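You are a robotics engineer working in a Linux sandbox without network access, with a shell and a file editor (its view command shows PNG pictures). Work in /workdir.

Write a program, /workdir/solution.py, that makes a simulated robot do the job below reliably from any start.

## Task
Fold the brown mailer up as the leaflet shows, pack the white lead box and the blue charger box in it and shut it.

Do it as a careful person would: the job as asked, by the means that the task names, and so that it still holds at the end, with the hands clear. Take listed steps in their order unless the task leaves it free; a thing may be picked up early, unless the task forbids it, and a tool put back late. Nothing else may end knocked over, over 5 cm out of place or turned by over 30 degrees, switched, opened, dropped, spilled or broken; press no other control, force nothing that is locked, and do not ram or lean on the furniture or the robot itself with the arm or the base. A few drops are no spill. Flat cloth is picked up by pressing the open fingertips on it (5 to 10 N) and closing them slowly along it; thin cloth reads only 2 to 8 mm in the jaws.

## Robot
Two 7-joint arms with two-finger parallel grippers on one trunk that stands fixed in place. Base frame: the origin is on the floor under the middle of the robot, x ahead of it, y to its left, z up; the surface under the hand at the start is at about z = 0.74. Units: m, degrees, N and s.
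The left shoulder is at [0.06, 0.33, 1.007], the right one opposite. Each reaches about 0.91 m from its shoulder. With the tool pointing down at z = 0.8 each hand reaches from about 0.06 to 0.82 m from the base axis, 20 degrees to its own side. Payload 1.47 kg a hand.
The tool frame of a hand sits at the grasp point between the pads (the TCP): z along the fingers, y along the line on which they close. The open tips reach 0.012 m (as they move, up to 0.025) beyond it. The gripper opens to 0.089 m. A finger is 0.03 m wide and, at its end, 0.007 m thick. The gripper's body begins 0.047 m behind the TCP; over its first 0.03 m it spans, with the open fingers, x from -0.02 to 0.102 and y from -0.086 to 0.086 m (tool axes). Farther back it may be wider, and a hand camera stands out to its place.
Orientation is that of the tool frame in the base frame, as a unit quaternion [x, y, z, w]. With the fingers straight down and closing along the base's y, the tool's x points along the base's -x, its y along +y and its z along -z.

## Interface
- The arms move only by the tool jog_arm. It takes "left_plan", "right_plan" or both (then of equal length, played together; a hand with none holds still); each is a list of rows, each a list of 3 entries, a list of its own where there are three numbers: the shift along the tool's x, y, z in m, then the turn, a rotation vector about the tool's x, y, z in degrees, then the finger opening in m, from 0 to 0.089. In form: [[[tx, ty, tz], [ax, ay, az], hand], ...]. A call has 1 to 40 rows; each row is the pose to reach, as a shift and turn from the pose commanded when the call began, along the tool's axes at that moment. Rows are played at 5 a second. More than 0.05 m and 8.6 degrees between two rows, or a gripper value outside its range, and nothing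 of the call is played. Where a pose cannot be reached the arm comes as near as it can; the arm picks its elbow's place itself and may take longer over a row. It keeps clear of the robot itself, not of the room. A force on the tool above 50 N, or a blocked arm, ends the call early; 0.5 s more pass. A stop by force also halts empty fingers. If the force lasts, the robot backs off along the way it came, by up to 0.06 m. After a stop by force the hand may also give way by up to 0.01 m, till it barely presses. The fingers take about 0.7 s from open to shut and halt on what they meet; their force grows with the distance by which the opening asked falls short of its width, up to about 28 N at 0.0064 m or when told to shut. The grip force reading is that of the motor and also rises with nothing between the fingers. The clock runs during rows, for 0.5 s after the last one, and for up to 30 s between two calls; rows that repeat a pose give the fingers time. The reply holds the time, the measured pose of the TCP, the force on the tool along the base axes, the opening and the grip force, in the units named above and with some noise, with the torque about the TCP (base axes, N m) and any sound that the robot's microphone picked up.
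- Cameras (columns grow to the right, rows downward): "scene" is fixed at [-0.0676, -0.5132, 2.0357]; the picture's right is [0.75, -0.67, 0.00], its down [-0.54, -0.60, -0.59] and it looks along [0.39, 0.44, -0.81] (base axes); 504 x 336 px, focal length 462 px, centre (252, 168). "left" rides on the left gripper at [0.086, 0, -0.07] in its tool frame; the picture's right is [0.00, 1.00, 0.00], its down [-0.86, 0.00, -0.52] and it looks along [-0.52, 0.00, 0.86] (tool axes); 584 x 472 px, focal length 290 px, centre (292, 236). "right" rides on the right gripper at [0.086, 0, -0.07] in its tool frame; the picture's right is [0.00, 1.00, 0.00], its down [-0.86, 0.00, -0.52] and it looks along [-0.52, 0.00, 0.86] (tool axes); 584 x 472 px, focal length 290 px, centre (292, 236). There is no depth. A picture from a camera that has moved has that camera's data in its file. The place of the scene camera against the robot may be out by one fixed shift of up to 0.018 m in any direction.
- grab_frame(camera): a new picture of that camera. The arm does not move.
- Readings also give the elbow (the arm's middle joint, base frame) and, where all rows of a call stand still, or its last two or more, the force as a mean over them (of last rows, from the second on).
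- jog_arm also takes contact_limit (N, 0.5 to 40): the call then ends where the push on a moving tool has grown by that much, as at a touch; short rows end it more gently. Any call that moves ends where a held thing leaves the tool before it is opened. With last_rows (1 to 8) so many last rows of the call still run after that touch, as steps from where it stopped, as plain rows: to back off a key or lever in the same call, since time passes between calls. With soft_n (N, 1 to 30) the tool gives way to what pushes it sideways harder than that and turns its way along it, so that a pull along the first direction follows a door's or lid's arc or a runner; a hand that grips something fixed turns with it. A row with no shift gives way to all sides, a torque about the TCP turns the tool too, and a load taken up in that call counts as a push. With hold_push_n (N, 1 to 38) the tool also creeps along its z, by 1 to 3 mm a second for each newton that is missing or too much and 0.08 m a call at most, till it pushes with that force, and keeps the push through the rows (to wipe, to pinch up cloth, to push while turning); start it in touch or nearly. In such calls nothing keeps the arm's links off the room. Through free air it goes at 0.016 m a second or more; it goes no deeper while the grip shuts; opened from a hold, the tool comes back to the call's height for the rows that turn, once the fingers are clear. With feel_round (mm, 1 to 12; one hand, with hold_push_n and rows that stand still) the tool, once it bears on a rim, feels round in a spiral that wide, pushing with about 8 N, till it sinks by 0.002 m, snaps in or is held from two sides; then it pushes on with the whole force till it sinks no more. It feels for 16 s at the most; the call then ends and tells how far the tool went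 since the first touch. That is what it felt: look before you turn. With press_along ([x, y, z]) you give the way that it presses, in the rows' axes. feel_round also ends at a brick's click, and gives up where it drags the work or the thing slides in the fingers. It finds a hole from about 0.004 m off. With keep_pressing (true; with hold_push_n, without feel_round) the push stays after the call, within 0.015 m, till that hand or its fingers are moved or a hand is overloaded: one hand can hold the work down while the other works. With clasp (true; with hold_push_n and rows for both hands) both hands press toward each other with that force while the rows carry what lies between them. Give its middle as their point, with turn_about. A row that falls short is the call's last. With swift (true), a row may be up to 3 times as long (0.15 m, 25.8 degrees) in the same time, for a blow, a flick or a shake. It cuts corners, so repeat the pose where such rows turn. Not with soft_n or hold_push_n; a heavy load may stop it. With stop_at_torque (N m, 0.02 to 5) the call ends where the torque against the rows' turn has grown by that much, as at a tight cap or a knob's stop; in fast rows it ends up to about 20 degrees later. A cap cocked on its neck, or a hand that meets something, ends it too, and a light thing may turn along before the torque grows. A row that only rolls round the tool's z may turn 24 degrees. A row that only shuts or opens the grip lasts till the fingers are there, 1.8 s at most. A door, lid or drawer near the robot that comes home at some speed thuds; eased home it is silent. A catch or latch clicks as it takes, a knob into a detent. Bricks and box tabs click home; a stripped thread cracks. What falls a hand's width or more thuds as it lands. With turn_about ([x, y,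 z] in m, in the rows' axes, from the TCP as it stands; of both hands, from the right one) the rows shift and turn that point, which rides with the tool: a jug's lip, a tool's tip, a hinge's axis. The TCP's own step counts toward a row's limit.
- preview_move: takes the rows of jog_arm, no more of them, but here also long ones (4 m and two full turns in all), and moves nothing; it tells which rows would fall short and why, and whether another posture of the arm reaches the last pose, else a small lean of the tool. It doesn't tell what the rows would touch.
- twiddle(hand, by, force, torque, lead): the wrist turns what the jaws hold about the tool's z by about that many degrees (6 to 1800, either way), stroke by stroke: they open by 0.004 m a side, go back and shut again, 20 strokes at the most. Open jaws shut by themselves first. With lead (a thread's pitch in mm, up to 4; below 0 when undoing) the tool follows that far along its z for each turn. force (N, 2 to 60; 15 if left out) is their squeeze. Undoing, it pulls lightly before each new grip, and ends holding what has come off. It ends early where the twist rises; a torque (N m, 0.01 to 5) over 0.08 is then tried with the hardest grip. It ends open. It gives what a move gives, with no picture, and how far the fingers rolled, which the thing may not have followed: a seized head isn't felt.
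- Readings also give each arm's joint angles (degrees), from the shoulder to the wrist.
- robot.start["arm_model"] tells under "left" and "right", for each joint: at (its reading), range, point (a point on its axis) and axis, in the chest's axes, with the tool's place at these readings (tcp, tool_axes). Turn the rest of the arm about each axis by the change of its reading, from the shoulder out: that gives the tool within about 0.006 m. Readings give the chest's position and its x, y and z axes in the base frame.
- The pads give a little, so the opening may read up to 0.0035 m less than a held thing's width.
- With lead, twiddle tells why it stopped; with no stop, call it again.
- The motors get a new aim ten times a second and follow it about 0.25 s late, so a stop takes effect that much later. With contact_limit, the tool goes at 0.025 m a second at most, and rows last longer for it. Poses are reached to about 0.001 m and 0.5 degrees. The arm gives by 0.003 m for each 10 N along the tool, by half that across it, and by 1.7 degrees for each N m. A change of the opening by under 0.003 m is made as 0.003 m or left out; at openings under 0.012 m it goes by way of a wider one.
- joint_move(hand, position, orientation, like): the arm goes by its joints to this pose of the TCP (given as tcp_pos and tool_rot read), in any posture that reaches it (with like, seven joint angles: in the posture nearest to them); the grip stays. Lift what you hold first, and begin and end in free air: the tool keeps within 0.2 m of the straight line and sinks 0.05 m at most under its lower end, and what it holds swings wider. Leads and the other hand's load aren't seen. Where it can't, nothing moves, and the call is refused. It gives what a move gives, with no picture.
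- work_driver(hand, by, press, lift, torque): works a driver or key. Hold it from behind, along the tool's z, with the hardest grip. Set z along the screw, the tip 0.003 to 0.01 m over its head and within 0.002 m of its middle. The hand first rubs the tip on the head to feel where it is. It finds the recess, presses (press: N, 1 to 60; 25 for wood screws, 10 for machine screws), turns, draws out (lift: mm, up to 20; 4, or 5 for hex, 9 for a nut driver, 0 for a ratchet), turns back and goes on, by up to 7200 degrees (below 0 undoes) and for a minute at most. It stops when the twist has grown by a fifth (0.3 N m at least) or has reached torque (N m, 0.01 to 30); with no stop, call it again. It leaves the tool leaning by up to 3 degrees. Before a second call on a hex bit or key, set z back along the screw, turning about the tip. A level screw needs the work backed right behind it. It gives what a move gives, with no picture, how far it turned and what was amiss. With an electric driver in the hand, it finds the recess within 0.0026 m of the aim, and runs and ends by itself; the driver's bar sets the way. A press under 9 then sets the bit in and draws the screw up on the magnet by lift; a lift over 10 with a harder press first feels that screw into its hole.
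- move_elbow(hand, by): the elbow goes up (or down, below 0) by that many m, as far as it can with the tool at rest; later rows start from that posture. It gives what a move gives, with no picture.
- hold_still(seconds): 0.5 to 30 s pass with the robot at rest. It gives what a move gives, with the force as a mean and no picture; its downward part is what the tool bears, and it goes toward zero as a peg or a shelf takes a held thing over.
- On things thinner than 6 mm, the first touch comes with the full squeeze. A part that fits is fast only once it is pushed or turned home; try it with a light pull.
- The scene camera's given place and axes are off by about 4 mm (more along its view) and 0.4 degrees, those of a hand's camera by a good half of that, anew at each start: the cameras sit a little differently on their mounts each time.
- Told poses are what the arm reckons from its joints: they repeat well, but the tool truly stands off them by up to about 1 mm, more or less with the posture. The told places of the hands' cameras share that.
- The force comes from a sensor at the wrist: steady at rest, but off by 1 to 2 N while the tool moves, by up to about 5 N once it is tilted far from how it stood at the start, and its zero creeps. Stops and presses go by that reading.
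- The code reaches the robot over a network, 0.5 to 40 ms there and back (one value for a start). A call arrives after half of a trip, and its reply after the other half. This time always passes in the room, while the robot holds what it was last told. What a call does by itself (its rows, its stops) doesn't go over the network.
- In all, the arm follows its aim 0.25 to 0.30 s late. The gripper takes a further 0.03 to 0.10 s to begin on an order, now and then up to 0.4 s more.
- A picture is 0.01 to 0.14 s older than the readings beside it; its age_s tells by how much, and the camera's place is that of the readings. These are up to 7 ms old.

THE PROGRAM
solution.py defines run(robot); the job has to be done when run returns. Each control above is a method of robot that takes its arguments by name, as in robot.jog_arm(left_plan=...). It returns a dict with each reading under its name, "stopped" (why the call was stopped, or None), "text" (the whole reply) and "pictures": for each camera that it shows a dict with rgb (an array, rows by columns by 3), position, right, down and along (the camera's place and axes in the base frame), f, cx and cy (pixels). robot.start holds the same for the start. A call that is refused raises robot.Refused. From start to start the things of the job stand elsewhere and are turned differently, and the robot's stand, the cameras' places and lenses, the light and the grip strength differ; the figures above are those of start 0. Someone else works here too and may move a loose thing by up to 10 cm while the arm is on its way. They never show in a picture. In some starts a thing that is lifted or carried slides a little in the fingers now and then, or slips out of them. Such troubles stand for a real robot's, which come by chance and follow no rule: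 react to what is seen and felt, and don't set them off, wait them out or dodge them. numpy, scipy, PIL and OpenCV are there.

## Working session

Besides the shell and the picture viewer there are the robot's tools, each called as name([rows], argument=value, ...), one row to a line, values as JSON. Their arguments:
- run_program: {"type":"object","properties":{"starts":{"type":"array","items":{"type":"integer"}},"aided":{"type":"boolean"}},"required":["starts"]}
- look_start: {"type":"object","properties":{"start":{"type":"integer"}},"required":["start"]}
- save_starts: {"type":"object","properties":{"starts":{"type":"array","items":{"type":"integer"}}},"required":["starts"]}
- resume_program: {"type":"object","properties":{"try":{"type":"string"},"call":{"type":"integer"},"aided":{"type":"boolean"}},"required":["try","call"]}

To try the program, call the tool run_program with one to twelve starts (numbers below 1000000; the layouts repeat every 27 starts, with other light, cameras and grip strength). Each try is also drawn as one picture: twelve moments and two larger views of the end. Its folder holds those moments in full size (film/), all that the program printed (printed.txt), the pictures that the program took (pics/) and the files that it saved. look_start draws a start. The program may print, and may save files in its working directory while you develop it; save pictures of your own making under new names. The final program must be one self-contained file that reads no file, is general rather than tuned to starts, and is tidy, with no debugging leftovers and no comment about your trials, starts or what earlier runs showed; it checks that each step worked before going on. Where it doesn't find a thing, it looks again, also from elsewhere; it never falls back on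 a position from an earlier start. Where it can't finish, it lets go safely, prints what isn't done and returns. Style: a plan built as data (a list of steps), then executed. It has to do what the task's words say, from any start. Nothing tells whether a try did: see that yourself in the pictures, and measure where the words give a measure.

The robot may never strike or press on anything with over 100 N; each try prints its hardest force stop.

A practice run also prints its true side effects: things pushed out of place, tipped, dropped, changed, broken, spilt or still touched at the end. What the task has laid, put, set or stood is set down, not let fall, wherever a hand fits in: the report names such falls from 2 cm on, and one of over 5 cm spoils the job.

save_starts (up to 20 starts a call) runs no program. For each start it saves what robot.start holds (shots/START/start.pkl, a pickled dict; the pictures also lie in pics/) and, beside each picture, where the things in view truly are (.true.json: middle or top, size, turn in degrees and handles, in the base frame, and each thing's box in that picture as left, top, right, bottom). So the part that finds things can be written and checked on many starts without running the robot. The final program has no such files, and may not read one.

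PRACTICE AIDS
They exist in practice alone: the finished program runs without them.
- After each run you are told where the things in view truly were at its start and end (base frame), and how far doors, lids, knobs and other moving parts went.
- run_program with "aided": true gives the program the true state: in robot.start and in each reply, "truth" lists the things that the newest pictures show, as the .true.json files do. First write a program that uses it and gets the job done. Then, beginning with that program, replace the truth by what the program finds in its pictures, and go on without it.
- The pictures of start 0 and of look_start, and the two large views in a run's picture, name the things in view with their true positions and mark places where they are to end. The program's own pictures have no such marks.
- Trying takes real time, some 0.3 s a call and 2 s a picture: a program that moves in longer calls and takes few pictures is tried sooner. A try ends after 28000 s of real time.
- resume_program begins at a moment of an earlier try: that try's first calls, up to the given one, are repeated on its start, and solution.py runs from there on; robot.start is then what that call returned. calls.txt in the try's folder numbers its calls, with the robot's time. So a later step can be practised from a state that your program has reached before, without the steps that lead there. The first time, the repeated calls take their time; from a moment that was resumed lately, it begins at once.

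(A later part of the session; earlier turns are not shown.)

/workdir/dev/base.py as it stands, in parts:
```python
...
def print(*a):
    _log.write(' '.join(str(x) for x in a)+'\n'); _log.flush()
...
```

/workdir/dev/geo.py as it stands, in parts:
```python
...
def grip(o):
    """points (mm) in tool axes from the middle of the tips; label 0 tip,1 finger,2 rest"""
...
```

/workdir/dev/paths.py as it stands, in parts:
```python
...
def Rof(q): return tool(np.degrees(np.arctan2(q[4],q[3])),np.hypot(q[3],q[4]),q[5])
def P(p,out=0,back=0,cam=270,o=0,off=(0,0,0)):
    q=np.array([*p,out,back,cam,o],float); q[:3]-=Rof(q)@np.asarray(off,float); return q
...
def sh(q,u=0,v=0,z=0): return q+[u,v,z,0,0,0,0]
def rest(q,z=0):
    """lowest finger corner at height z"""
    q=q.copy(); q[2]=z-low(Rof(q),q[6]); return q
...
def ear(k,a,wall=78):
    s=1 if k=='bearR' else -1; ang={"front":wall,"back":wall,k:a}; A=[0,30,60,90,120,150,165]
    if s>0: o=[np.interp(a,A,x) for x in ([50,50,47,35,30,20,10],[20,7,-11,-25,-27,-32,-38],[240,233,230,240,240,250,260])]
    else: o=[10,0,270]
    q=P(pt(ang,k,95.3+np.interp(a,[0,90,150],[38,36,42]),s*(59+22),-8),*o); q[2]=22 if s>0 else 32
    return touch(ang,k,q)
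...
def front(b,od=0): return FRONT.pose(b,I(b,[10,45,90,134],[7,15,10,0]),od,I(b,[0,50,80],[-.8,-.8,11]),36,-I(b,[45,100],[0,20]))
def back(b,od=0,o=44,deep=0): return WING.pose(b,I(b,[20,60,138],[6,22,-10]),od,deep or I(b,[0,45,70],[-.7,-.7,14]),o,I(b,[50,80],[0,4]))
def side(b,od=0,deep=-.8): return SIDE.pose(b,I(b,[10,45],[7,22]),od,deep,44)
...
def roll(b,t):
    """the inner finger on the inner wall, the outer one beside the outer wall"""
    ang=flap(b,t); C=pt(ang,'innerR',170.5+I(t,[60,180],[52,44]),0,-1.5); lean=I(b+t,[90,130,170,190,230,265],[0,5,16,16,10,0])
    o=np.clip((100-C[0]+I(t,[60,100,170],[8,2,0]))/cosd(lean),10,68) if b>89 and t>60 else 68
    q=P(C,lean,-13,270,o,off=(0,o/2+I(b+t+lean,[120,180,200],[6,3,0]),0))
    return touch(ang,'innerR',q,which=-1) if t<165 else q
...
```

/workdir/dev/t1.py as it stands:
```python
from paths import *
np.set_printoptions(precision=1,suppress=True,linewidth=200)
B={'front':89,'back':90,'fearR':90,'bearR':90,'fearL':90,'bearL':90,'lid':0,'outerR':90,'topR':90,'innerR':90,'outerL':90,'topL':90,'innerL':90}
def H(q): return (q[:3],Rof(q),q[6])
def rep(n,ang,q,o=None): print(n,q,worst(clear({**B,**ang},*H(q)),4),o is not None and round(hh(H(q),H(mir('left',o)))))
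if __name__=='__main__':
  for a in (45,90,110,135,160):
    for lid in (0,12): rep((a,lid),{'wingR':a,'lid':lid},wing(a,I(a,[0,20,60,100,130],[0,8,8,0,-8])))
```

View /workdir/dev/m.png

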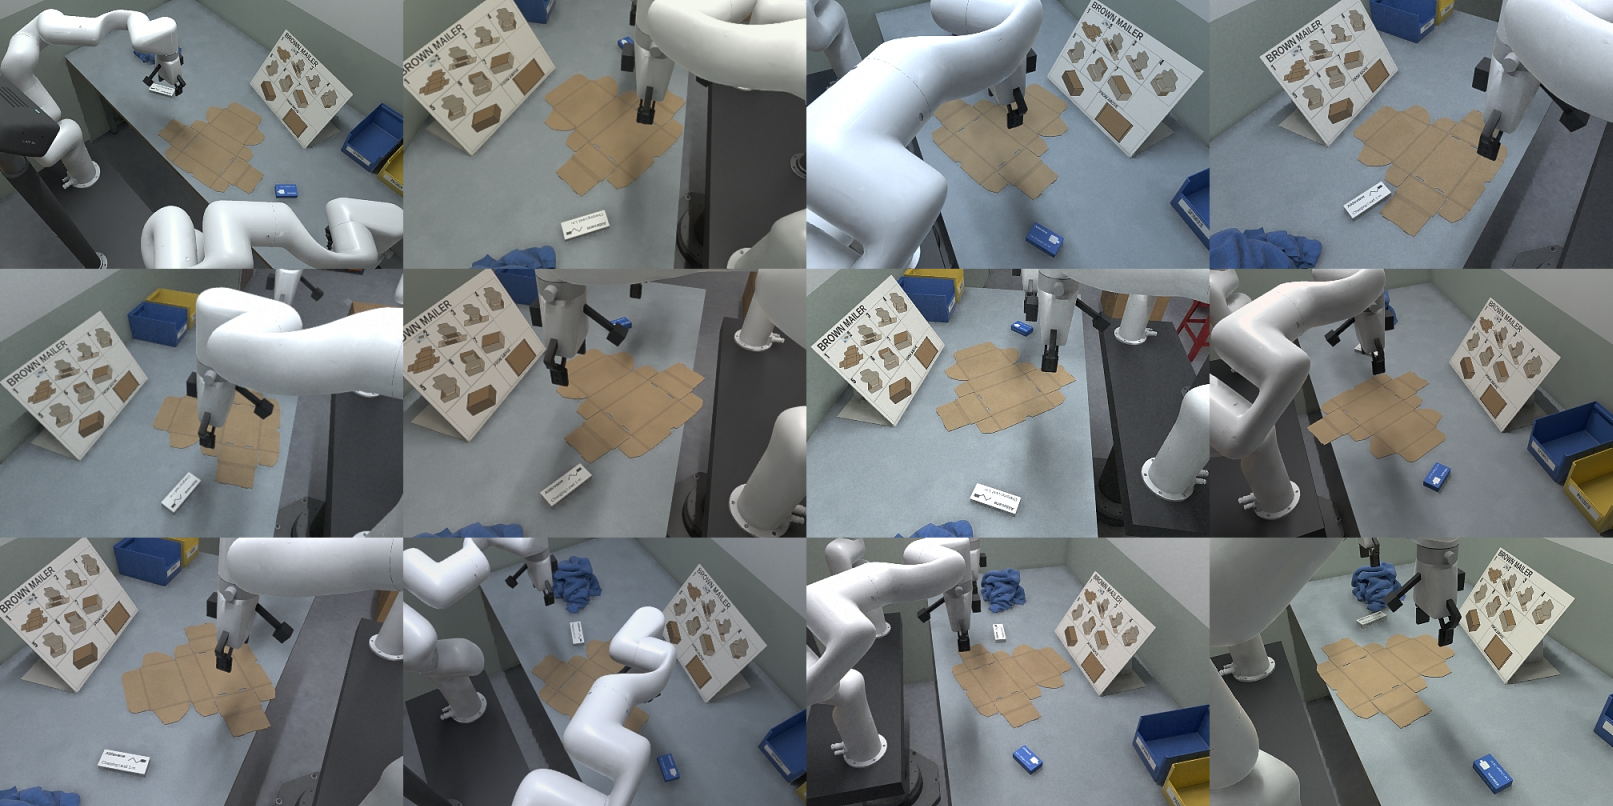

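```bash
cd /workdir; ls runs | tail -3; d=$(ls -d runs/* | tail -1); ls $d $d/pics | head -40; tail -5 $d/calls.txt | cut -c1-200; cat dev/L
cat > dev/t3.py <<'E'
from t1 import *
def foot(name,qs,zmax=30):
    A=np.vstack([grip(q[6])[0]@Rof(q).T+q[:3] for q in qs]); A=A[A[:,2]<zmax]
    if len(A): print(name,'u',A[:,0].min().round(),A[:,0].max().round(),'v',A[:,1].min().round(),A[:,1].max().round(),'zmin',A[:,2].min().round())
foot('side',[side(0,-8),side(0),side(10),side(20,-8,16),side(20,0,16)])
foot('bear',[sh(ear('bearR',-15),u=70)]+[ear('bearR',a) for a in range(-15,150,15)])
foot('fear',[ear('fearR',a) for a in range(-15,150,15)])
foot('back',[back(0,-8)]+[back(b) for b in range(0,80,10)]+[back(b,0,66,14) for b in range(26,80,10)])
foot('front',[front(0,-8)]+[front(b) for b in range(0,80,10)])
foot('hold205',[rest(P((205,0,0),10,0,0,70))])
foot('roll',[sh(roll(50,25),u=15),roll(50,25),roll(70,35)])
E
cd dev; python3 t3.py
```

```text
056_start0
057_start0
058_start0
runs/058_start0:
calls.txt
film
film.png
log.txt
pics
printed.txt
solution.py

runs/058_start0/pics:
343_scene.json
343_scene.png
366_scene.json
366_scene.png
309 697.6 s jog_arm
310 703.2 s hold_still
311 704.5 s jog_arm
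312 725.0 s hold_still
313 725.1 s grab_frame
#!/bin/bash
d=$(ls -dt /workdir/runs/*/ | head -1); echo $d; cat $d/log.txt
side u 178.0 259.0 v -15.0 15.0 zmin 0.0
bear u 62.0 284.0 v -13.0 120.0 zmin 7.0
fear u 119.0 146.0 v -113.0 -27.0 zmin 27.0
back u 78.0 129.0 v 167.0 252.0 zmin 0.0
front u 25.0 55.0 v -148.0 -77.0 zmin 0.0
hold205 u 190.0 224.0 v -48.0 48.0 zmin 0.0
```

```bash
cd /workdir; ls runs | sed -n '44,54p' | tr '\n' ' '; for r in 050 051; do echo == $r; cut -c1-200 runs/${r}_start0/log.txt | head -70; done
```

```text
045_start0 046_start0 047_start0 048_start0 049_start0 050_start0 051_start0 052_start0 053_start0 054_start0 055_start0 == 050
  snap scene innerR=108 outerR=90 topR=71 fearR=90 fearL=86 bearL=86 front=83 back=83 MOVED [-16. 424.] 1 tilt0
   joints right [109.5, -14.1, -72.0, 140.0, -34.3, 38.6, -117.9] -> [10.4, -11.0, -3.5, 144.6, -0.5, 46.3, -134.0]
t428  r[ 74.3  -8.  139.4] e[34.3  2.  44.4] F[24.  -4.4  2.2] o0 j[25, 10, 20, -44] |l F[-25.   5.  -2.]  ['right hand out of reach, approached as far as the arm can: row 8 (row 8: the arm would meet
== 051
  snap scene innerR=108 outerR=90 topR=71 fearR=90 fearL=86 bearL=86 front=83 back=83 MOVED [-16. 424.] 1 tilt0
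t421  l[-274.6   -1.8  119.7] e[ 0.3 -0.7 -0.8] F[-0.1  0.6 -0.5] o14 j[26, -21, -20, -164]   lid=2
   joints right [109.8, -14.3, -72.2, 139.9, -34.7, 38.7, -117.6] -> [10.4, -10.8, -3.4, 144.3, -0.6, 46.8, -133.7]
t430  r[49.3 -9.5 95.1] e[-0.7  0.5  0.1] F[-0.2  0.   0.4] o0 j[25, 13, 19, -39]   
  snap right bearR=90
t436  r[92.8 -0.  80.5] e[ 0.8 -0.   0.5] F[-0.1  0.3  0.5] o0 j[24, 4, 12, 128]   
t439  r[92.3 -0.1 70.1] e[ 0.3 -0.1  5.1] F[-0.1  0.   1. ] o0 j[24, 6, 12, 128] touch  
t441  r[91.5  0.3 68.9] e[-0.8  0.4 -1.2] F[ 1.  -2.9  9.5] o0 j[24, 6, 12, 128]   topR=78 innerR=101
  wait 0.5 [ 1.  -2.4  8.8] outerR=90.0 topR=79.8 innerR=99.5 front=83.5 back=83.5 fearR=89.6 bearR=89.6
t445  r[90.5  0.3 68.2] e[-1.  -0.  -0.7] F[ 4.4 -7.3 19.8] o0 j[24, 6, 12, 128]  ['heard: click, click'] topR=86 innerR=94
  wait 0.5 [ 4.1 -7.1 19.5] outerR=90.4 topR=87.2 innerR=92.4 front=86.0 back=85.6 fearR=90.7 bearR=90.9
t448  r[90.5  0.6 67.4] e[ 0.   0.4 -0.8] F[  5.  -11.5  30. ] o0 j[24, 6, 12, 128]   topR=91 innerR=88
  wait 0.5 [  5.1 -11.3  29.8] outerR=90.4 topR=91.4 innerR=88.4 front=86.5 back=86.2 fearR=90.7 bearR=90.7
t452  r[90.3  0.9 67.2] e[-0.2  0.2 -0.2] F[  7.2 -14.9  38.1] o0 j[24, 6, 12, 129]   topR=94 innerR=86
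  wait 0.5 [  7.2 -14.8  38. ] outerR=90.5 topR=93.7 innerR=86.1 front=86.8 back=86.6 fearR=90.7 bearR=90.7
  wait 1 [ 0.1 -0.1  0. ] outerR=89.6 topR=93.2 innerR=86.2 front=87.5 back=87.4 fearR=89.5 bearR=89.5
t462  r[ 46.7  -6.1 103.9] e[-3.3  3.9  8.9] F[ 1.2 -2.2 15.8] o0 j[22, 11, 22, -39]   front=90 lid=41 tuck=6 back=84 MOVED [  4. -40.] 60 tilt22
  snap right  MOVED [  4. -40.] 60 tilt22
   ANG innerR=87 outerR=90 topR=92 fearR=90 fearL=86 bearL=86 outerL=-1 front=90 back=84 lid=41 tuck=6 wingR=-1 bearR=90
```

```bash
cd /workdir; for r in 053; do echo == $r; cut -c1-200 runs/${r}_start0/log.txt | head -70; done
```

```text
== 053
  snap scene topR=93 innerR=86 outerR=90 lid=2 front=88 back=88 fearL=86 bearL=84 MOVED [-11. 426.] 1 tilt0
t459  r[94.   1.1 45.1] e[-0.   1.1  0.1] F[-0.  -0.3  0.2] o10 j[50, 5, -15, -140]    MOVED [-4.  1.] 0 tilt4
frame [0.425, 0.02, 0.75] -89.0
   joints left [24.5, -20.8, -18.6, 153.1, -11.0, 40.2, -164.3] -> [10.3, -14.6, -8.5, 146.5, -3.2, 48.2, -134.7]
t474  l[-211.6   -0.     3.5] e[-0.8 -0.   1. ] F[-3.3 -0.   5.2] o45 j[3, 6, 10, 1]   outerL=-7 MOVED [2. 1.] 0 tilt3
t477  l[-207.4    0.1    3.8] e[3.4 0.1 1.3] F[-7.   0.   6.1] o44 j[3, 6, 11, 3] |r F[ 3. -0.  1.]    MOVED [3. 1.] 0 tilt3
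floor 0.2 edge [-5.9  0.1  0.3]
t478  l[-206.6   -1.8    6.8] e[ -5.4  -1.9 -30.8] F[-1.5  0.8 -0.1] o43 j[3, 5, 11, 2] touch ['stopped in row 5 (left hand): the held thing left the tool; the commanded pose is now the measured one']
t481  l[-198.3    1.2   38.7] e[2.9 1.1 1.2] F[-4.8  1.   0.5] o44 j[1, 0, 11, -11] |r F[ 5. -1.  2.]   innerL=8 topL=8 outerL=3 MOVED [8. 2.] 0 tilt1
  off [-8.8  1.2  1.4]
t483  l[-186.8    0.9   65.4] e[-0.3  0.8 -0.1] F[-4.3  0.9  0.8] o43 j[0, -3, 9, -22] |r F[ 5. -3.  4.]   innerL=15 topL=18 outerL=7 MOVED [8. 1.] 0 tilt1
  wait 3 [-3.9  1.   0.8] outerL=6.3 topL=20.0 innerL=14.8 fearL=86.5 bearL=83.7
t489  l[-211.5   -0.5   13.7] e[ 2.7 -0.5 -1. ] F[ 0.1  0.6 -0.2] o42 j[1, 4, 11, -11]   innerL=1 topL=7 outerL=-2 MOVED [4. 1.] 0 tilt3
  wait 0.5 [ 0.1  0.6 -0.1] outerL=-1.7 topL=6.6 innerL=0.7 fearL=86.5 bearL=83.7
t492  l[-171.6    0.2   56.4] e[-0.9  0.2  0.5] F[-2.3  0.8 -0.1] o43 j[0, -2, 12, -21] |r F[ 3. -1.  1.]   innerL=12 topL=20 outerL=14 MOVED [6. 1.] 0 tilt2
   ANG topR=93 innerR=87 outerR=90 wingR=-1 lid=2 front=88 back=88 innerL=12 topL=20 fearL=86 bearL=84 outerL=14
t495  l[-131.4   -0.5  109.3] e[ 0.1 -0.5  0.3] F[-1.5  0.2 -0.7] o43 j[2, -8, 15, -9]   innerL=7 topL=15 outerL=45 MOVED [3. 1.] 0 tilt4
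t497  l[-47.  -0. 120.] e[-0.8 -0.   0.6] F[-3.   0.7  0.5] o43 j[8, -4, 20, -3] |r F[ 3. -1.  0.]   innerL=11 topL=23 outerL=90 fearL=90 bearL=90 MOVED [4. 1.] 0 tilt4
t498  l[-34.2   0.4 109.2] e[-1.1  0.4  0.5] F[-2.1  0.6  1.4] o43 j[8, -1, 21, -7] |r F[ 2. -0.  0.]   topL=47 MOVED [5. 1.] 0 tilt3
  wait 5 [-1.7  0.8  1. ] outerL=90.4 topL=47.6 innerL=10.6 fearL=90.0 bearL=90.0
t506  l[-143.    -0.7  166.3] e[-0.6 -0.7 -0.1] F[ 0.2  0.3 -0.3] o42 j[1, -16, 12, -6]   innerL=2 topL=25 outerL=50 bearL=85 fearL=87 MOVED [4. 1.] 1 tilt3
  wait 1 [ 0.   0.6 -0.3] outerL=50.2 topL=25.1 innerL=1.5 fearL=86.8 bearL=84.9
t518  l[-77.1   2.2  78.2] e[0.  1.1 0.3] F[-1.3  0.8  1.3] o67 j[35, -3, -2, -167] |r F[ 2. -1.  2.]   topL=69 innerL=11 outerL=90 fearL=90 bearL=90 MOVED [5. 1.] 1 tilt2
t526  l[-88.9   1.8  26.6] e[5.9 1.8 3.6] F[8.6 0.2 4.8] o18 j[35, 6, -4, -126] |r F[-10.  -0.   0.]   innerL=91 topL=79 MOVED [1. 2.] 0 tilt1
  wait 3 [5.6 0.6 1.5] outerL=89.8 topL=76.5 innerL=103.8 front=87.7 back=87.8
t532  l[-94.2   0.   87.9] e[ 0.5  0.  -0.1] F[ 0.   1.  -0.2] o24 j[36, -5, -2, -132]   topL=79 innerL=100 MOVED [4. 1.] 0 tilt3
  wait 0.5 [ 0.   0.6 -0.1] outerL=89.7 topL=79.0 innerL=100.2 front=87.7 back=87.8
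t534  l[-93.    1.1  79.3] e[-0.   1.1  1.3] F[0.1 0.8 1.3] o0 j[35, -3, -3, -132]  ['heard: click, click'] topL=80 MOVED [4. 1.] 1 tilt2
t536  l[-93.2   1.   71.6] e[-0.2  1.   5.6] F[-0.4  0.5  1.6] o0 j[35, -2, -3, -132] |r F[ 0. -2.  1.] touch  innerR=89 MOVED [7. 1.] 1 tilt0
t538  l[-92.6   2.1  69.4] e[ 4.7  7.5 -2.2] F[-2.2  4.4 26.8] o0 j[35, -2, -3, -131]    MOVED [7. 1.] 1 tilt0
t539  l[-93.    2.1  69.3] e[ 0.8 -2.4 -0.1] F[-1.2 -0.8 28.4] o0 j[35, -2, -3, -132]    MOVED [7. 1.] 1 tilt0
   ANG topR=91 innerR=89 outerR=90 wingR=-1 lid=2 front=89 back=89 innerL=91 topL=88 fearL=90 bearL=90 outerL=90
  snap scene  MOVED [ 4. -0.] 1 tilt3
```

```bash
cd /workdir; for r in 047 048 049; do echo == $r; cut -c1-190 runs/${r}_start0/log.txt | head -42; done
```

```text
== 047
  snap scene topR=67 fearL=90 innerR=16 bearL=90 outerR=90 fearR=90 bearR=90 front=92 MOVED [-15. 424.] 1 tilt0
t385  r[84.2  0.6 71.8] e[-1.5  0.   0.1] F[0.7 0.7 3.1] o53 j[40, 2, -3, -130] |l F[-1.  1. 11.]   
  wait 0.5 [0.9 0.2 3. ] outerR=90.1 topR=68.5 innerR=16.9 front=92.3 back=None
t387  l[-95.8  -1.4  15.7] e[-2.3 -3.4 -8. ] F[-0.2  0.4 -0.3] o14 j[37, 9, -5, -140] |r F[1. 0. 3.]   fearL=86 bearL=86
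  wait 0.5 [1.  0.1 2.8] outerR=90.0 topR=69.2 innerR=16.9 front=92.2 back=None
t390  r[81.2  1.  65.6] e[-3.4  1.   2.8] F[-2.   1.   6.5] o54 j[40, 4, -2, -128]   topR=71 innerR=22
t392  r[82.3  1.6 57. ] e[-1.   1.6  3.8] F[1.6 0.8 8.5] o48 j[40, 5, -3, -126]   back=83 MOVED [ 2. -0.] -1 tilt0
t394  r[82.2  0.7 47.3] e[-1.4  0.7  2.2] F[2.1 0.1 4. ] o41 j[40, 6, -3, -125] touch ['stopped in row 5 (right hand): the held thing left the tool; the commanded pose is now the measured on
t395  r[81.2  0.4 47.1] e[-2.5  0.4  2. ] F[-0.5  0.7  4.9] o41 j[40, 6, -2, -127]    MOVED [-4. -2.] 0 tilt0
t398  r[83.3  1.5 43.3] e[-2.1  1.5  4.8] F[ 1.1 -0.9 10.7] o33 j[40, 7, -3, -125]   innerR=12 fearL=89 bearL=89 MOVED [-6. -3.] 0 tilt0
t399  r[85.8  1.4 41.9] e[-5.   1.4  7.2] F[-2.3 -1.7 13.9] o33 j[39, 7, -3, -126]   topR=83 bearR=89 MOVED [-6. -3.] 0 tilt1
t401  r[88.4  1.5 41.6] e[-6.6  1.5  7.6] F[-2.8 -2.5 15.3] o33 j[39, 6, -3, -126]   topR=87 outerR=88 MOVED [-6. -3.] 0 tilt3
  wait 2 [-1.7 -2.  13.7] outerR=86.9 topR=89.3 innerR=11.7 front=83.7 back=83.7
  snap scene  MOVED [-6. -3.] 0 tilt3
  snap right  MOVED [-6. -3.] 0 tilt3
== 048
  snap scene fearL=90 bearL=90 innerR=5 topR=18 front=92 back=89 outerR=52 fearR=88 MOVED [-15. 424.] 1 tilt0
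t384  r[ 97.7   0.7 102.6] e[-0.1 -0.6  0.8] F[ 1.2 -0.1  0.9] o68 j[48, -6, -15, -171] |l F[-1.  2. 11.]   innerR=11 topR=32 outerR=90 fearR=90 bearR=90
t388  r[77.   0.5 77.6] e[ 0.2 -0.8  1.4] F[ 0.8 -1.5  1.5] o69 j[125, -13, -95, -138] |l F[ 1. -0. 12.]   innerR=14 topR=60
  wait 0.5 [ 0.5 -0.6  1.7] outerR=90.4 topR=60.0 innerR=14.1 front=92.3 back=88.9 fearR=90.0 bearR=90.0
t390  l[-95.8  -1.5  20. ] e[-2.1 -3.5 -8. ] F[ 0.   0.5 -0.3] o14 j[38, 8, -5, -140]   fearL=86 bearL=86 front=82
  wait 0.5 [ 0.2 -0.7  1.6] outerR=90.4 topR=60.2 innerR=14.1 front=82.2 back=88.9 fearR=90.0 bearR=90.0
t393  r[72.4  0.7 63.8] e[-0.2 -0.4  0.7] F[ 1.3 -0.5  2.3] o66 j[137, -13, -108, -137]   topR=67 innerR=22 back=82 MOVED [-2.  0.] 0 tilt0
t395  r[70.8 -0.  50.1] e[-1.  -1.   0.5] F[-0.5 -1.3  2.1] o60 j[149, -13, -119, -134]   topR=72 innerR=34 MOVED [-2.  0.] 0 tilt0
t396  r[73.1  0.  39.6] e[-0.6 -0.7  0.5] F[ 0.3 -0.7  2.1] o56 j[160, -12, -130, -129]   topR=79 innerR=40
t398  r[77.  -0.2 31.7] e[-0.5 -0.7  0.9] F[ 0.7 -1.   2.8] o44 j[161, -14, -131, -119]   innerR=50 topR=85 front=84
t400  r[82.2 -0.7 26.4] e[-0.2 -0.9  1.5] F[ 0.8 -0.4  2.6] o34 j[158, -16, -128, -109]   innerR=61 topR=89 back=84
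t402  r[87.1 -0.5 23.7] e[-2.  -0.6  1.2] F[-1.2 -0.1  2.9] o23 j[156, -18, -124, -104]   innerR=74
t404  r[94.3 -0.8 24.3] e[-0.5 -0.8  1.3] F[-0.4  0.1  2.4] o9 j[156, -18, -122, -103]   innerR=110 topR=70
  wait 2 [0.1 0.2 1.9] outerR=89.9 topR=70.4 innerR=109.6 front=82.8 back=84.2 fearR=89.6 bearR=89.6
  snap scene 
  snap right 
== 049
  snap scene innerR=110 outerR=90 topR=70 fearR=90 fearL=86 bearL=86 bearR=90 front=83 MOVED [-16. 424.] 1 tilt0
t408  r[94.7 -1.  24.8] e[-0.1 -0.   1.5] F[ 0.7 -1.5  4.8] o9 j[156, -18, -122, -103]   
  wait 0.5 [ 0.4 -0.6  4.5] outerR=89.9 topR=70.6 innerR=109.5 front=82.9 back=None fearR=89.6 bearR=89.6
27.9
t410  r[95.1 -1.4 22.9] e[ 0.2 -0.4 -0.4] F[-0.  -0.4  0.1] o13 j[156, -19, -122, -103]   
  wait 0.5 [-0.  -0.5  0.2] outerR=89.9 topR=70.7 innerR=108.3 front=82.9 back=None fearR=89.6 bearR=89.6
0.0
t413  r[95.7 -0.4 22.8] e[ 0.8  0.6 -0.5] F[-0.1 -0.2  0.2] o17 j[156, -18, -123, -102]   
  wait 0.5 [-0.2 -0.4  0.2] outerR=89.9 topR=70.7 innerR=108.3 front=82.9 back=None fearR=89.6 bearR=89.6
0.0
t415  r[94.3 -0.6 23.7] e[-0.5  0.3  0.4] F[-0.1 -0.2 -0.1] o22 j[156, -19, -122, -103]   
  wait 0.5 [ 0.1 -0.4 -0.1] outerR=89.9 topR=70.7 innerR=108.3 front=82.9 back=None fearR=89.6 bearR=89.6
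0.0
t417  r[95.3 -1.2 23. ] e[ 0.5 -0.3 -0.3] F[-0.  -0.4  0. ] o30 j[155, -19, -122, -102]   
  wait 0.5 [-0.1 -0.4  0. ] outerR=89.9 topR=70.7 innerR=108.3 front=82.9 back=None fearR=89.6 bearR=89.6
0.0
  snap right back=83 lid=2
```

```bash
cd /workdir; for r in 043 044 045 046; do echo == $r; cut -c1-170 runs/${r}_start0/log.txt | head -30; done
```

```text
== 043
  snap scene bearR=84 fearR=86 fearL=86 bearL=86 MOVED [-11. 424.] 1 tilt0
frame [0.424, 0.011, 0.741] -89.0
t279  l[-39.5   0.    7.5] e[ 3.2  4.2 -0.5] F[ 2.5 -0.9 19.1] o0 j[8, 16, 26, 97]   front=69 back=64 lid=3
frame [0.424, 0.011, 0.741] -89.0
t288  r[210.8  -0.    3.4] e[ 0.1 -0.   0.9] F[ 2.2 -0.6  2.9] o45 j[9, 8, 9, 5] |l F[ 2. -1. 19.]   
t290  r[209.3   0.2   3. ] e[-1.5  0.2  0.6] F[ 6.8 -0.1  3.7] o46 j[9, 8, 9, 6] |l F[ 2. -1. 19.]   
floor 0.3 edge [-4.   0.2 -0.4]
t294  r[203.   -0.1  35.4] e[-0.1 -0.4 -1.4] F[ 6.3 -1.   1.4] o45 j[5, 3, 10, -10] |l F[ 2. -1. 19.]   innerR=12 topR=12
  off [-4.1 -0.1 -1.8]
t297  r[176.8   4.   60.6] e[6.5 4.  8.9] F[17.1 -3.3 20.3] o47 j[6, 0, 11, -16] |l F[-4. -0. 20.]   innerR=44 topR=9 MOVED [-7.  1.] 0 tilt0
   ANG innerR=44 wingR=1 topR=9 bearR=84 fearR=86 fearL=86 bearL=86 front=69 back=64 lid=3
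t300  r[129.1  -0.8 109.4] e[-2.4 -0.8  0.5] F[ 0.3 -0.6  0.6] o44 j[8, -5, 14, -7] |l F[-4. -1. 20.]   innerR=18 MOVED [-7.  1.] 0 tilt0
t302  r[ 45.9  -0.2 119.3] e[-0.3 -0.2 -0.1] F[ 0.3 -0.9  0.7] o44 j[12, 0, 19, -2] |l F[-4. -1. 20.]    MOVED [-7.  1.] 0 tilt0
t304  r[ 33.2   0.6 108.7] e[0.1 0.6 0. ] F[ 0.1 -0.9  0.6] o44 j[13, 2, 20, -4] |l F[-4. -1. 20.]    MOVED [-7.  1.] 0 tilt0
  wait 5 [ 0.3 -0.5  0.4] outerR=-0.0 topR=10.2 innerR=17.8 fearR=85.7 bearR=83.5
t312  r[143.4  -0.1 166.2] e[ 0.9 -0.1 -0.1] F[ 0.1 -0.6  0.2] o44 j[6, -12, 12, -3] |l F[-5. -1. 21.]    MOVED [-7.  1.] 0 tilt0
  wait 1 [ 0.2 -0.7  0.3] outerR=-0.0 topR=10.2 innerR=17.8 fearR=85.7 bearR=83.5
t327  r[34.6 -0.2  4.8] e[-3.5  4.1 -0.6] F[ 0.7 -0.4 20.2] o0 j[27, 17, 12, -137]    MOVED [-5.  2.] 0 tilt0
frame [0.426, 0.016, 0.741] -89.0
   joints left [7.9, 0.5, 24.4, 137.4, 26.1, 34.9, 102.8] -> [1.0, -12.9, 1.0, 147.3, 0.7, 45.7, 92.5]
t341  l[-95.5 -23.6  33.7] e[ 2.5 -0.1  0.8] F[ 3.5 -0.9  1.2] o3 j[35, 6, -2, -147] |r F[-0. -1. 20.]   fearL=90
t343  l[-94.8 -16.8  25.7] e[ 1.3 -3.1 10. ] F[ -3.9 -12.4  23.9] o3 j[34, 8, -2, -149] |r F[ 1.  3. 19.]   front=79
  wait 2 [ -3.9 -11.7  23.3] front=78.8 back=63.8
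  wait 0.5 [ 0.1  0.5 -0.3] front=76.1 back=63.8
t353  l[-96.   22.3  33.1] e[ 2.  -1.2  0.2] F[ 2.9 -2.2  0.3] o3 j[32, 7, -2, -131] |r F[-0. -1. 20.]   bearL=89
t355  l[-94.8  17.   24.9] e[1.3 3.2 9.2] F[-1.6 -2.1 13.1] o3 j[34, 8, -4, -124] |r F[-0. -1. 20.]   back=74
  wait 2 [-1.3 -1.8 11.2] front=75.6 back=75.6
  wait 0.5 [-0.2  0.6 -0.6] front=75.6 back=74.5
t362  l[-97.8   0.6  26.4] e[ 0.2 -0.4 -0.6] F[-0.3  0.  -0.5] o26 j[30, 7, 1, -138] |r F[ 0. -2. 20.]   
t363  l[-97.6   0.9  27.4] e[ 0.4 -0.1  0.4] F[ 1.9 -0.7 -0.5] o3 j[30, 7, 2, -139] |r F[-0. -1. 20.]   
== 044
  snap scene bearR=84 fearR=86 fearL=86 bearL=86 MOVED [-11. 424.] 1 tilt0
frame [0.424, 0.011, 0.741] -89.0
t279  l[-39.7   0.5   7.5] e[ 3.3  4.2 -0.5] F[ 1.4 -0.2 18.7] o0 j[7, 16, 27, 97]   front=69 back=64 lid=3
frame [0.424, 0.011, 0.741] -89.0
t288  r[211.8   0.2   3.3] e[1.  0.2 1.1] F[ 2.2 -0.3  3. ] o45 j[8, 8, 9, 4] |l F[ 1. -0. 19.]   
t291  r[209.4   0.2   3.1] e[-1.4  0.2  0.9] F[ 6.8 -0.4  3.9] o46 j[9, 8, 9, 5] |l F[ 1. -0. 19.]   
floor -0.1 edge [-3.9  0.2 -0.4]
t294  r[202.9  -0.1  35.8] e[-0.3 -0.3 -1. ] F[ 6.1 -0.6  1.4] o45 j[5, 3, 10, -10] |l F[-0. -1. 20.]   innerR=12 topR=12
  off [-4.2 -0.1 -1.4]
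t296  r[185.4  -0.1  65.2] e[-1.4 -0.  -0.1] F[ 3.7 -1.5  2.2] o45 j[4, -1, 10, -19] |l F[-0. -1. 20.]   innerR=16 topR=33 outerR=2
  wait 3 [ 3.2 -0.5  1.8] outerR=2.2 topR=33.3 innerR=16.0 fearR=85.8 bearR=83.5
t302  r[210.4   0.4  15.1] e[-3.8  0.4  0.4] F[ 0.1 -0.2  0.3] o44 j[6, 6, 10, -8] |l F[-0. -1. 19.]   innerR=4 topR=14 outerR=0
  wait 0.5 [-0.  -0.7  0.5] outerR=0.1 topR=14.5 innerR=3.8 fearR=85.8 bearR=83.5
t305  r[172.2   0.4  55.7] e[ 1.5  0.4 -0.2] F[ 1.9 -0.7  0.8] o44 j[4, 1, 13, -18] |l F[-0. -1. 20.]   innerR=14 topR=32 outerR=10
   ANG innerR=14 wingR=1 topR=32 bearR=84 fearR=86 outerR=10 fearL=86 bearL=86 front=69 back=64 lid=3
t309  r[132.1   0.9 108.1] e[ 0.6  0.9 -0.8] F[ 1.6 -1.   1.1] o44 j[6, -5, 15, -7] |l F[-0. -1. 20.]   innerR=11 topR=27 outerR=44
t311  r[ 46.8   0.6 118.2] e[ 0.6  0.6 -1.2] F[ 1.1 -1.4  2. ] o44 j[11, 0, 20, -1] |l F[ 0. -1. 20.]   outerR=90 bearR=92 fearR=92
t312  r[ 34.7   1.2 108.7] e[1.6 1.2 0. ] F[0.5 0.1 2.8] o44 j[12, 2, 21, -3] |l F[-0. -1. 20.]   innerR=16 topR=35 outerR=93 bearR=100 fearR=101
  wait 5 [ 0.4 -0.6  2.7] outerR=93.6 topR=35.5 innerR=15.5 fearR=101.9 bearR=101.1
t320  r[143.6   0.3 164.3] e[ 1.2  0.3 -2.1] F[ 0.3 -0.5  0.5] o44 j[4, -12, 13, -3] |l F[-0. -1. 20.]   innerR=5 topR=18 fearR=86
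  wait 1 [ 0.2 -0.6  0.4] outerR=93.6 topR=18.2 innerR=5.0 fearR=85.9 bearR=101.1
frame [0.424, 0.012, 0.741] -89.0
t329  r[195.9   0.3  90. ] e[-0.1  0.1  0.2] F[-0.3 -0.5  0.2] o50 j[22, -11, 0, -155] |l F[-0. -1. 20.]   outerR=52 bearR=84
t330  r[104.8   0.8  94.7] e[-0.1  0.2  0.2] F[ 1.9 -0.4  0.3] o50 j[29, -5, 4, -151] |l F[-0. -1. 20.]   innerR=8 topR=25 outerR=94 fearR=103 bearR=101
t333  r[84.5  0.6 74.8] e[-1.3  0.5  2.5] F[-0.3 -1.   5.6] o51 j[29, 2, 8, -130] |l F[-0. -1. 20.]   topR=52 innerR=27 outerR=98 fearR=117 bearR=113
t335  r[78.4  3.  61.1] e[-4.9  3.   7.9] F[-2.6  0.9 11.9] o50 j[29, 4, 8, -125] |l F[-0. -1. 20.]   topR=42 innerR=57 outerR=89 fearR=93 bearR=101 back=61
   ANG innerR=57 wingR=1 topR=42 bearR=101 fearR=93 outerR=89 fearL=86 bearL=86 front=69 back=61 lid=3
t337  r[79.4  4.5 55.6] e[-6.   4.5 17.1] F[ 1.  -2.3 27.8] o44 j[29, 5, 8, -124] |l F[-0. -0. 19.]   topR=9 innerR=96 outerR=92 fearR=95
   ANG innerR=96 wingR=1 topR=9 bearR=100 fearR=95 outerR=92 fearL=86 bearL=86 front=69 back=62 lid=3
t339  r[91.6  3.3 42.1] e[-3.4  3.3  8.1] F[ 0.8 -0.  14.9] o34 j[28, 6, 7, -124] |l F[-0. -1. 20.]   topR=39 innerR=72 outerR=89 fearR=91 bearR=92
== 045
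  snap scene bearR=84 fearR=86 fearL=86 bearL=86 MOVED [-11. 424.] 1 tilt0
frame [0.424, 0.011, 0.741] -89.0
   joints left [7.8, -14.6, -4.7, 146.7, -1.7, 47.6, -134.7] -> [7.9, -14.6, -5.0, 146.7, -1.3, 48.0, -135.2]
t273  r[99.9  0.6 69.1] e[-0.1  0.6  7.1] F[ 0.1 -0.6  1.5] o89 j[6, 8, 28, 127] touch  front=70 back=64 lid=3
t284  r[99.4  1.6 61.5] e[-0.6  1.6  3.4] F[ 0.5 -0.6  7.4] o49 j[6, 8, 28, 127]   back=83 front=88 lid=-0
  wait 1 [ 0.6 -0.4  7.4] front=88.1 back=82.7 lid=-0.4
t286  r[99.8  0.  77.5] e[-0.2  0.  -0.5] F[-0.2 -0.1  0.2] o89 j[6, 8, 28, 127]   front=76 back=73 lid=2
   ANG bearR=84 fearR=85 fearL=86 bearL=86 front=76 back=73 lid=2
t289  r[100.1   0.   68.3] e[0.1 0.  6.3] F[-0.1 -0.5  1. ] o89 j[6, 8, 27, 127] touch  
t294  r[98.8  2.9 63. ] e[-1.2  2.9  5.7] F[ 1.8 -0.5 10.6] o50 j[6, 8, 27, 127]   back=87 lid=-9
  wait 1 [ 1.5 -0.6 10.6] front=77.0 back=86.7 lid=-8.6
  snap right 
frame [0.424, 0.011, 0.741] -89.0
t301  l[-96.9   1.1  22.6] e[1.1 0.1 0.6] F[ 3.2  0.9 -0.3] o3 j[23, 8, 8, -136] |r F[-0. -1. 10.]   bearL=88
   ANG wingR=-1 bearR=85 fearR=86 fearL=88 bearL=88 front=77 back=87 lid=-9
  snap left fearL=89 lid=-2 MOVED [-3.  0.] 1 tilt0
   ANG wingR=-1 bearR=84 fearR=86 fearL=89 bearL=89 front=77 back=87 lid=-2
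t311  r[212.   -0.    3.7] e[ 1.3 -0.   1.1] F[ 2.6 -1.1  4.2] o44 j[4, 8, 13, 4]   bearL=90 MOVED [-4. -1.] 0 tilt0
t314  r[205.5  -0.5   3.6] e[-5.3 -0.5  1. ] F[ 4.7 -0.5  4.1] o44 j[5, 8, 13, 5] |l F[-2.  0. -0.]    MOVED [-5. -1.] 0 tilt0
floor 0.3 edge [-7.8 -0.5  0.1]
t317  r[194.9  -1.1  35. ] e[-4.5 -0.6 -2.4] F[ 6.4 -0.5  1.5] o44 j[2, 3, 15, -7] |l F[-6.  1.  0.]   bearL=94 fearL=94 innerR=10 topR=10 outerR=2 MOVED [-10.  -1.] 0 ti
  off [-12.3  -1.1  -2.3]
t319  r[185.9   0.1  65.5] e[-0.5  0.1  0.4] F[ 4.6 -0.9  1.8] o44 j[0, -1, 14, -19] |l F[-4.  1.  0.]   innerR=14 topR=14 outerR=11 MOVED [-9.  0.] 0 tilt0
  wait 3 [ 4.8 -1.1  1.8] outerR=11.3 topR=14.4 innerR=13.8 fearR=85.6 bearR=83.9
t325  r[211.7   1.1  16. ] e[-2.5  1.1  1.3] F[ 0.2 -0.3  0.4] o43 j[2, 6, 14, -7]   bearL=90 fearL=90 innerR=0 topR=0 outerR=0 MOVED [-4. -1.] 0 tilt0
  wait 0.5 [ 0.1 -0.4  0.4] outerR=0.1 topR=0.0 innerR=0.3 fearR=85.6 bearR=83.9
t328  r[170.7  -0.1  55.7] e[ 0.  -0.1 -0.2] F[ 0.2 -0.7  0.4] o43 j[0, 1, 17, -18]    MOVED [-4. -1.] 0 tilt0
   ANG wingR=-1 bearR=84 fearR=86 fearL=90 bearL=90 front=77 back=86 lid=-2
t331  r[131.1   0.2 108.5] e[-0.4  0.2 -0.4] F[ 0.3 -0.6  0.2] o43 j[2, -5, 19, -7]    MOVED [-4. -1.] 0 tilt0
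t333  r[ 46.   -0.1 120. ] e[-0.2 -0.1  0.6] F[ 0.1 -0.7  0.5] o43 j[7, 0, 24, -1]    MOVED [-4. -1.] 0 tilt0
== 046
  snap scene fearL=86 bearL=86 front=69 back=64 innerR=5 topR=18 lid=3 fearR=86 MOVED [-12. 424.] 1 tilt0
frame [0.424, 0.012, 0.741] -89.0
   joints left [6.9, -2.2, 24.8, 136.5, 26.3, 38.5, 103.1] -> [1.2, -15.2, 1.7, 146.5, 0.5, 48.7, 93.4]
t335  r[100.1   0.9  69.2] e[0.1 0.9 7.2] F[ 0.3 -0.8  1.9] o89 j[1, 9, 33, 129] touch  outerR=52 bearR=85
t348  r[99.3  0.4 61.3] e[-0.7  0.4  2.1] F[-0.1 -0.4  6. ] o64 j[1, 9, 33, 128]   front=87 back=81 lid=1
t350  r[99.3  0.8 58.4] e[-0.7  0.8  3.1] F[-0.4 -0.1  7. ] o51 j[1, 8, 32, 129]   back=83
t352  r[99.1  0.7 57.1] e[-0.9  0.7  4.9] F[ 0.6 -0.2  4.5] o39 j[1, 8, 32, 130] touch ['stopped in row 3 (right hand): the held thing left the tool; the commanded pose i
t353  r[98.8  1.2 54.9] e[-1.2  1.2  2.7] F[ 0.6 -0.1  7.8] o39 j[2, 8, 32, 131]   bearR=86 back=87 front=91 lid=-2
t354  r[98.3  1.6 52.5] e[-1.7  1.6  3.3] F[ 0.4 -1.2  9.2] o30 j[2, 8, 32, 131]   outerR=50 fearR=88
  wait 1 [ 0.1 -1.1  9.2] front=91.5 back=88.1 lid=-1.1
  snap right 
frame [0.424, 0.012, 0.741] -89.0
t367  l[-96.1   1.8  22.7] e[1.9 0.8 0.7] F[ 3.4  0.9 -0.7] o3 j[38, 8, -5, -140] |r F[-1. -0.  8.]   fearL=88 bearL=88
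   ANG fearL=88 bearL=88 front=92 back=88 innerR=5 topR=18 lid=-1 fearR=88 outerR=50 bearR=87
t371  l[-97.5   1.9  22.2] e[2.3 3.6 0.2] F[-0.2  0.1 11.1] o3 j[37, 8, -5, -140]   fearL=90 bearL=90 back=88 MOVED [-3.  0.] 0 tilt0
  snap left  MOVED [-3.  0.] 0 tilt0
   ANG fearL=90 bearL=90 front=92 back=88 innerR=5 topR=18 wingR=-1 lid=-1 fearR=88 outerR=50 bearR=87
frame [0.424, 0.015, 0.742] -89.0
t380  r[195.5  -0.2  90. ] e[-0.5 -0.3  0.1] F[ 0.1 -0.5  0.2] o52 j[32, -11, -10, -152] |l F[-1.  1. 11.]   front=92
t382  r[104.9   1.3  95.1] e[0.  0.7 0.6] F[ 1.7 -0.6  0.6] o52 j[39, -5, -6, -148] |l F[-1.  1. 10.]   innerR=10 topR=31 fearR=90 bearR=90 MOVED [0. 0.] 0 tilt1
t384  r[85.8  0.7 73.4] e[0.1 0.7 1.1] F[1.2 0.4 3.3] o53 j[40, 2, -3, -130] |l F[-0.  2. 10.]   topR=67 innerR=16 lid=1
t386  r[80.2  2.4 60.2] e[-3.1  2.4  7. ] F[-0.5  1.4 10.9] o48 j[40, 5, -2, -126] |l F[-0.  0. 12.]   topR=73 innerR=20
   ANG fearL=90 bearL=90 front=92 back=89 outerL=1 innerR=20 topR=73 wingR=-1 lid=1 fearR=90 outerR=50 bearR=90
t388  r[89.4  2.5 44.9] e[4.  2.5 6.4] F[11.5 -0.7 16.2] o33 j[40, 6, -3, -125] |l F[-1.  1. 12.]   topR=68 innerR=16
   ANG fearL=90 bearL=90 front=92 back=89 outerL=1 innerR=16 topR=68 wingR=-1 lid=1 fearR=90 outerR=50 bearR=90
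t390  r[90.8  3.1 42.6] e[-4.2  3.1  8.6] F[-1.1  0.9 14.1] o33 j[39, 6, -3, -126] |l F[-1.  0. 13.]   topR=77 innerR=13
   ANG fearL=90 bearL=90 front=92 back=89 outerL=1 innerR=13 topR=77 wingR=-1 lid=1 fearR=90 outerR=50 bearR=89
  wait 2 [-0.4  1.1 14. ] outerR=49.9 topR=78.9 innerR=12.9 fearR=90.0 bearR=89.4
  snap scene 
  snap right outerR=88
```

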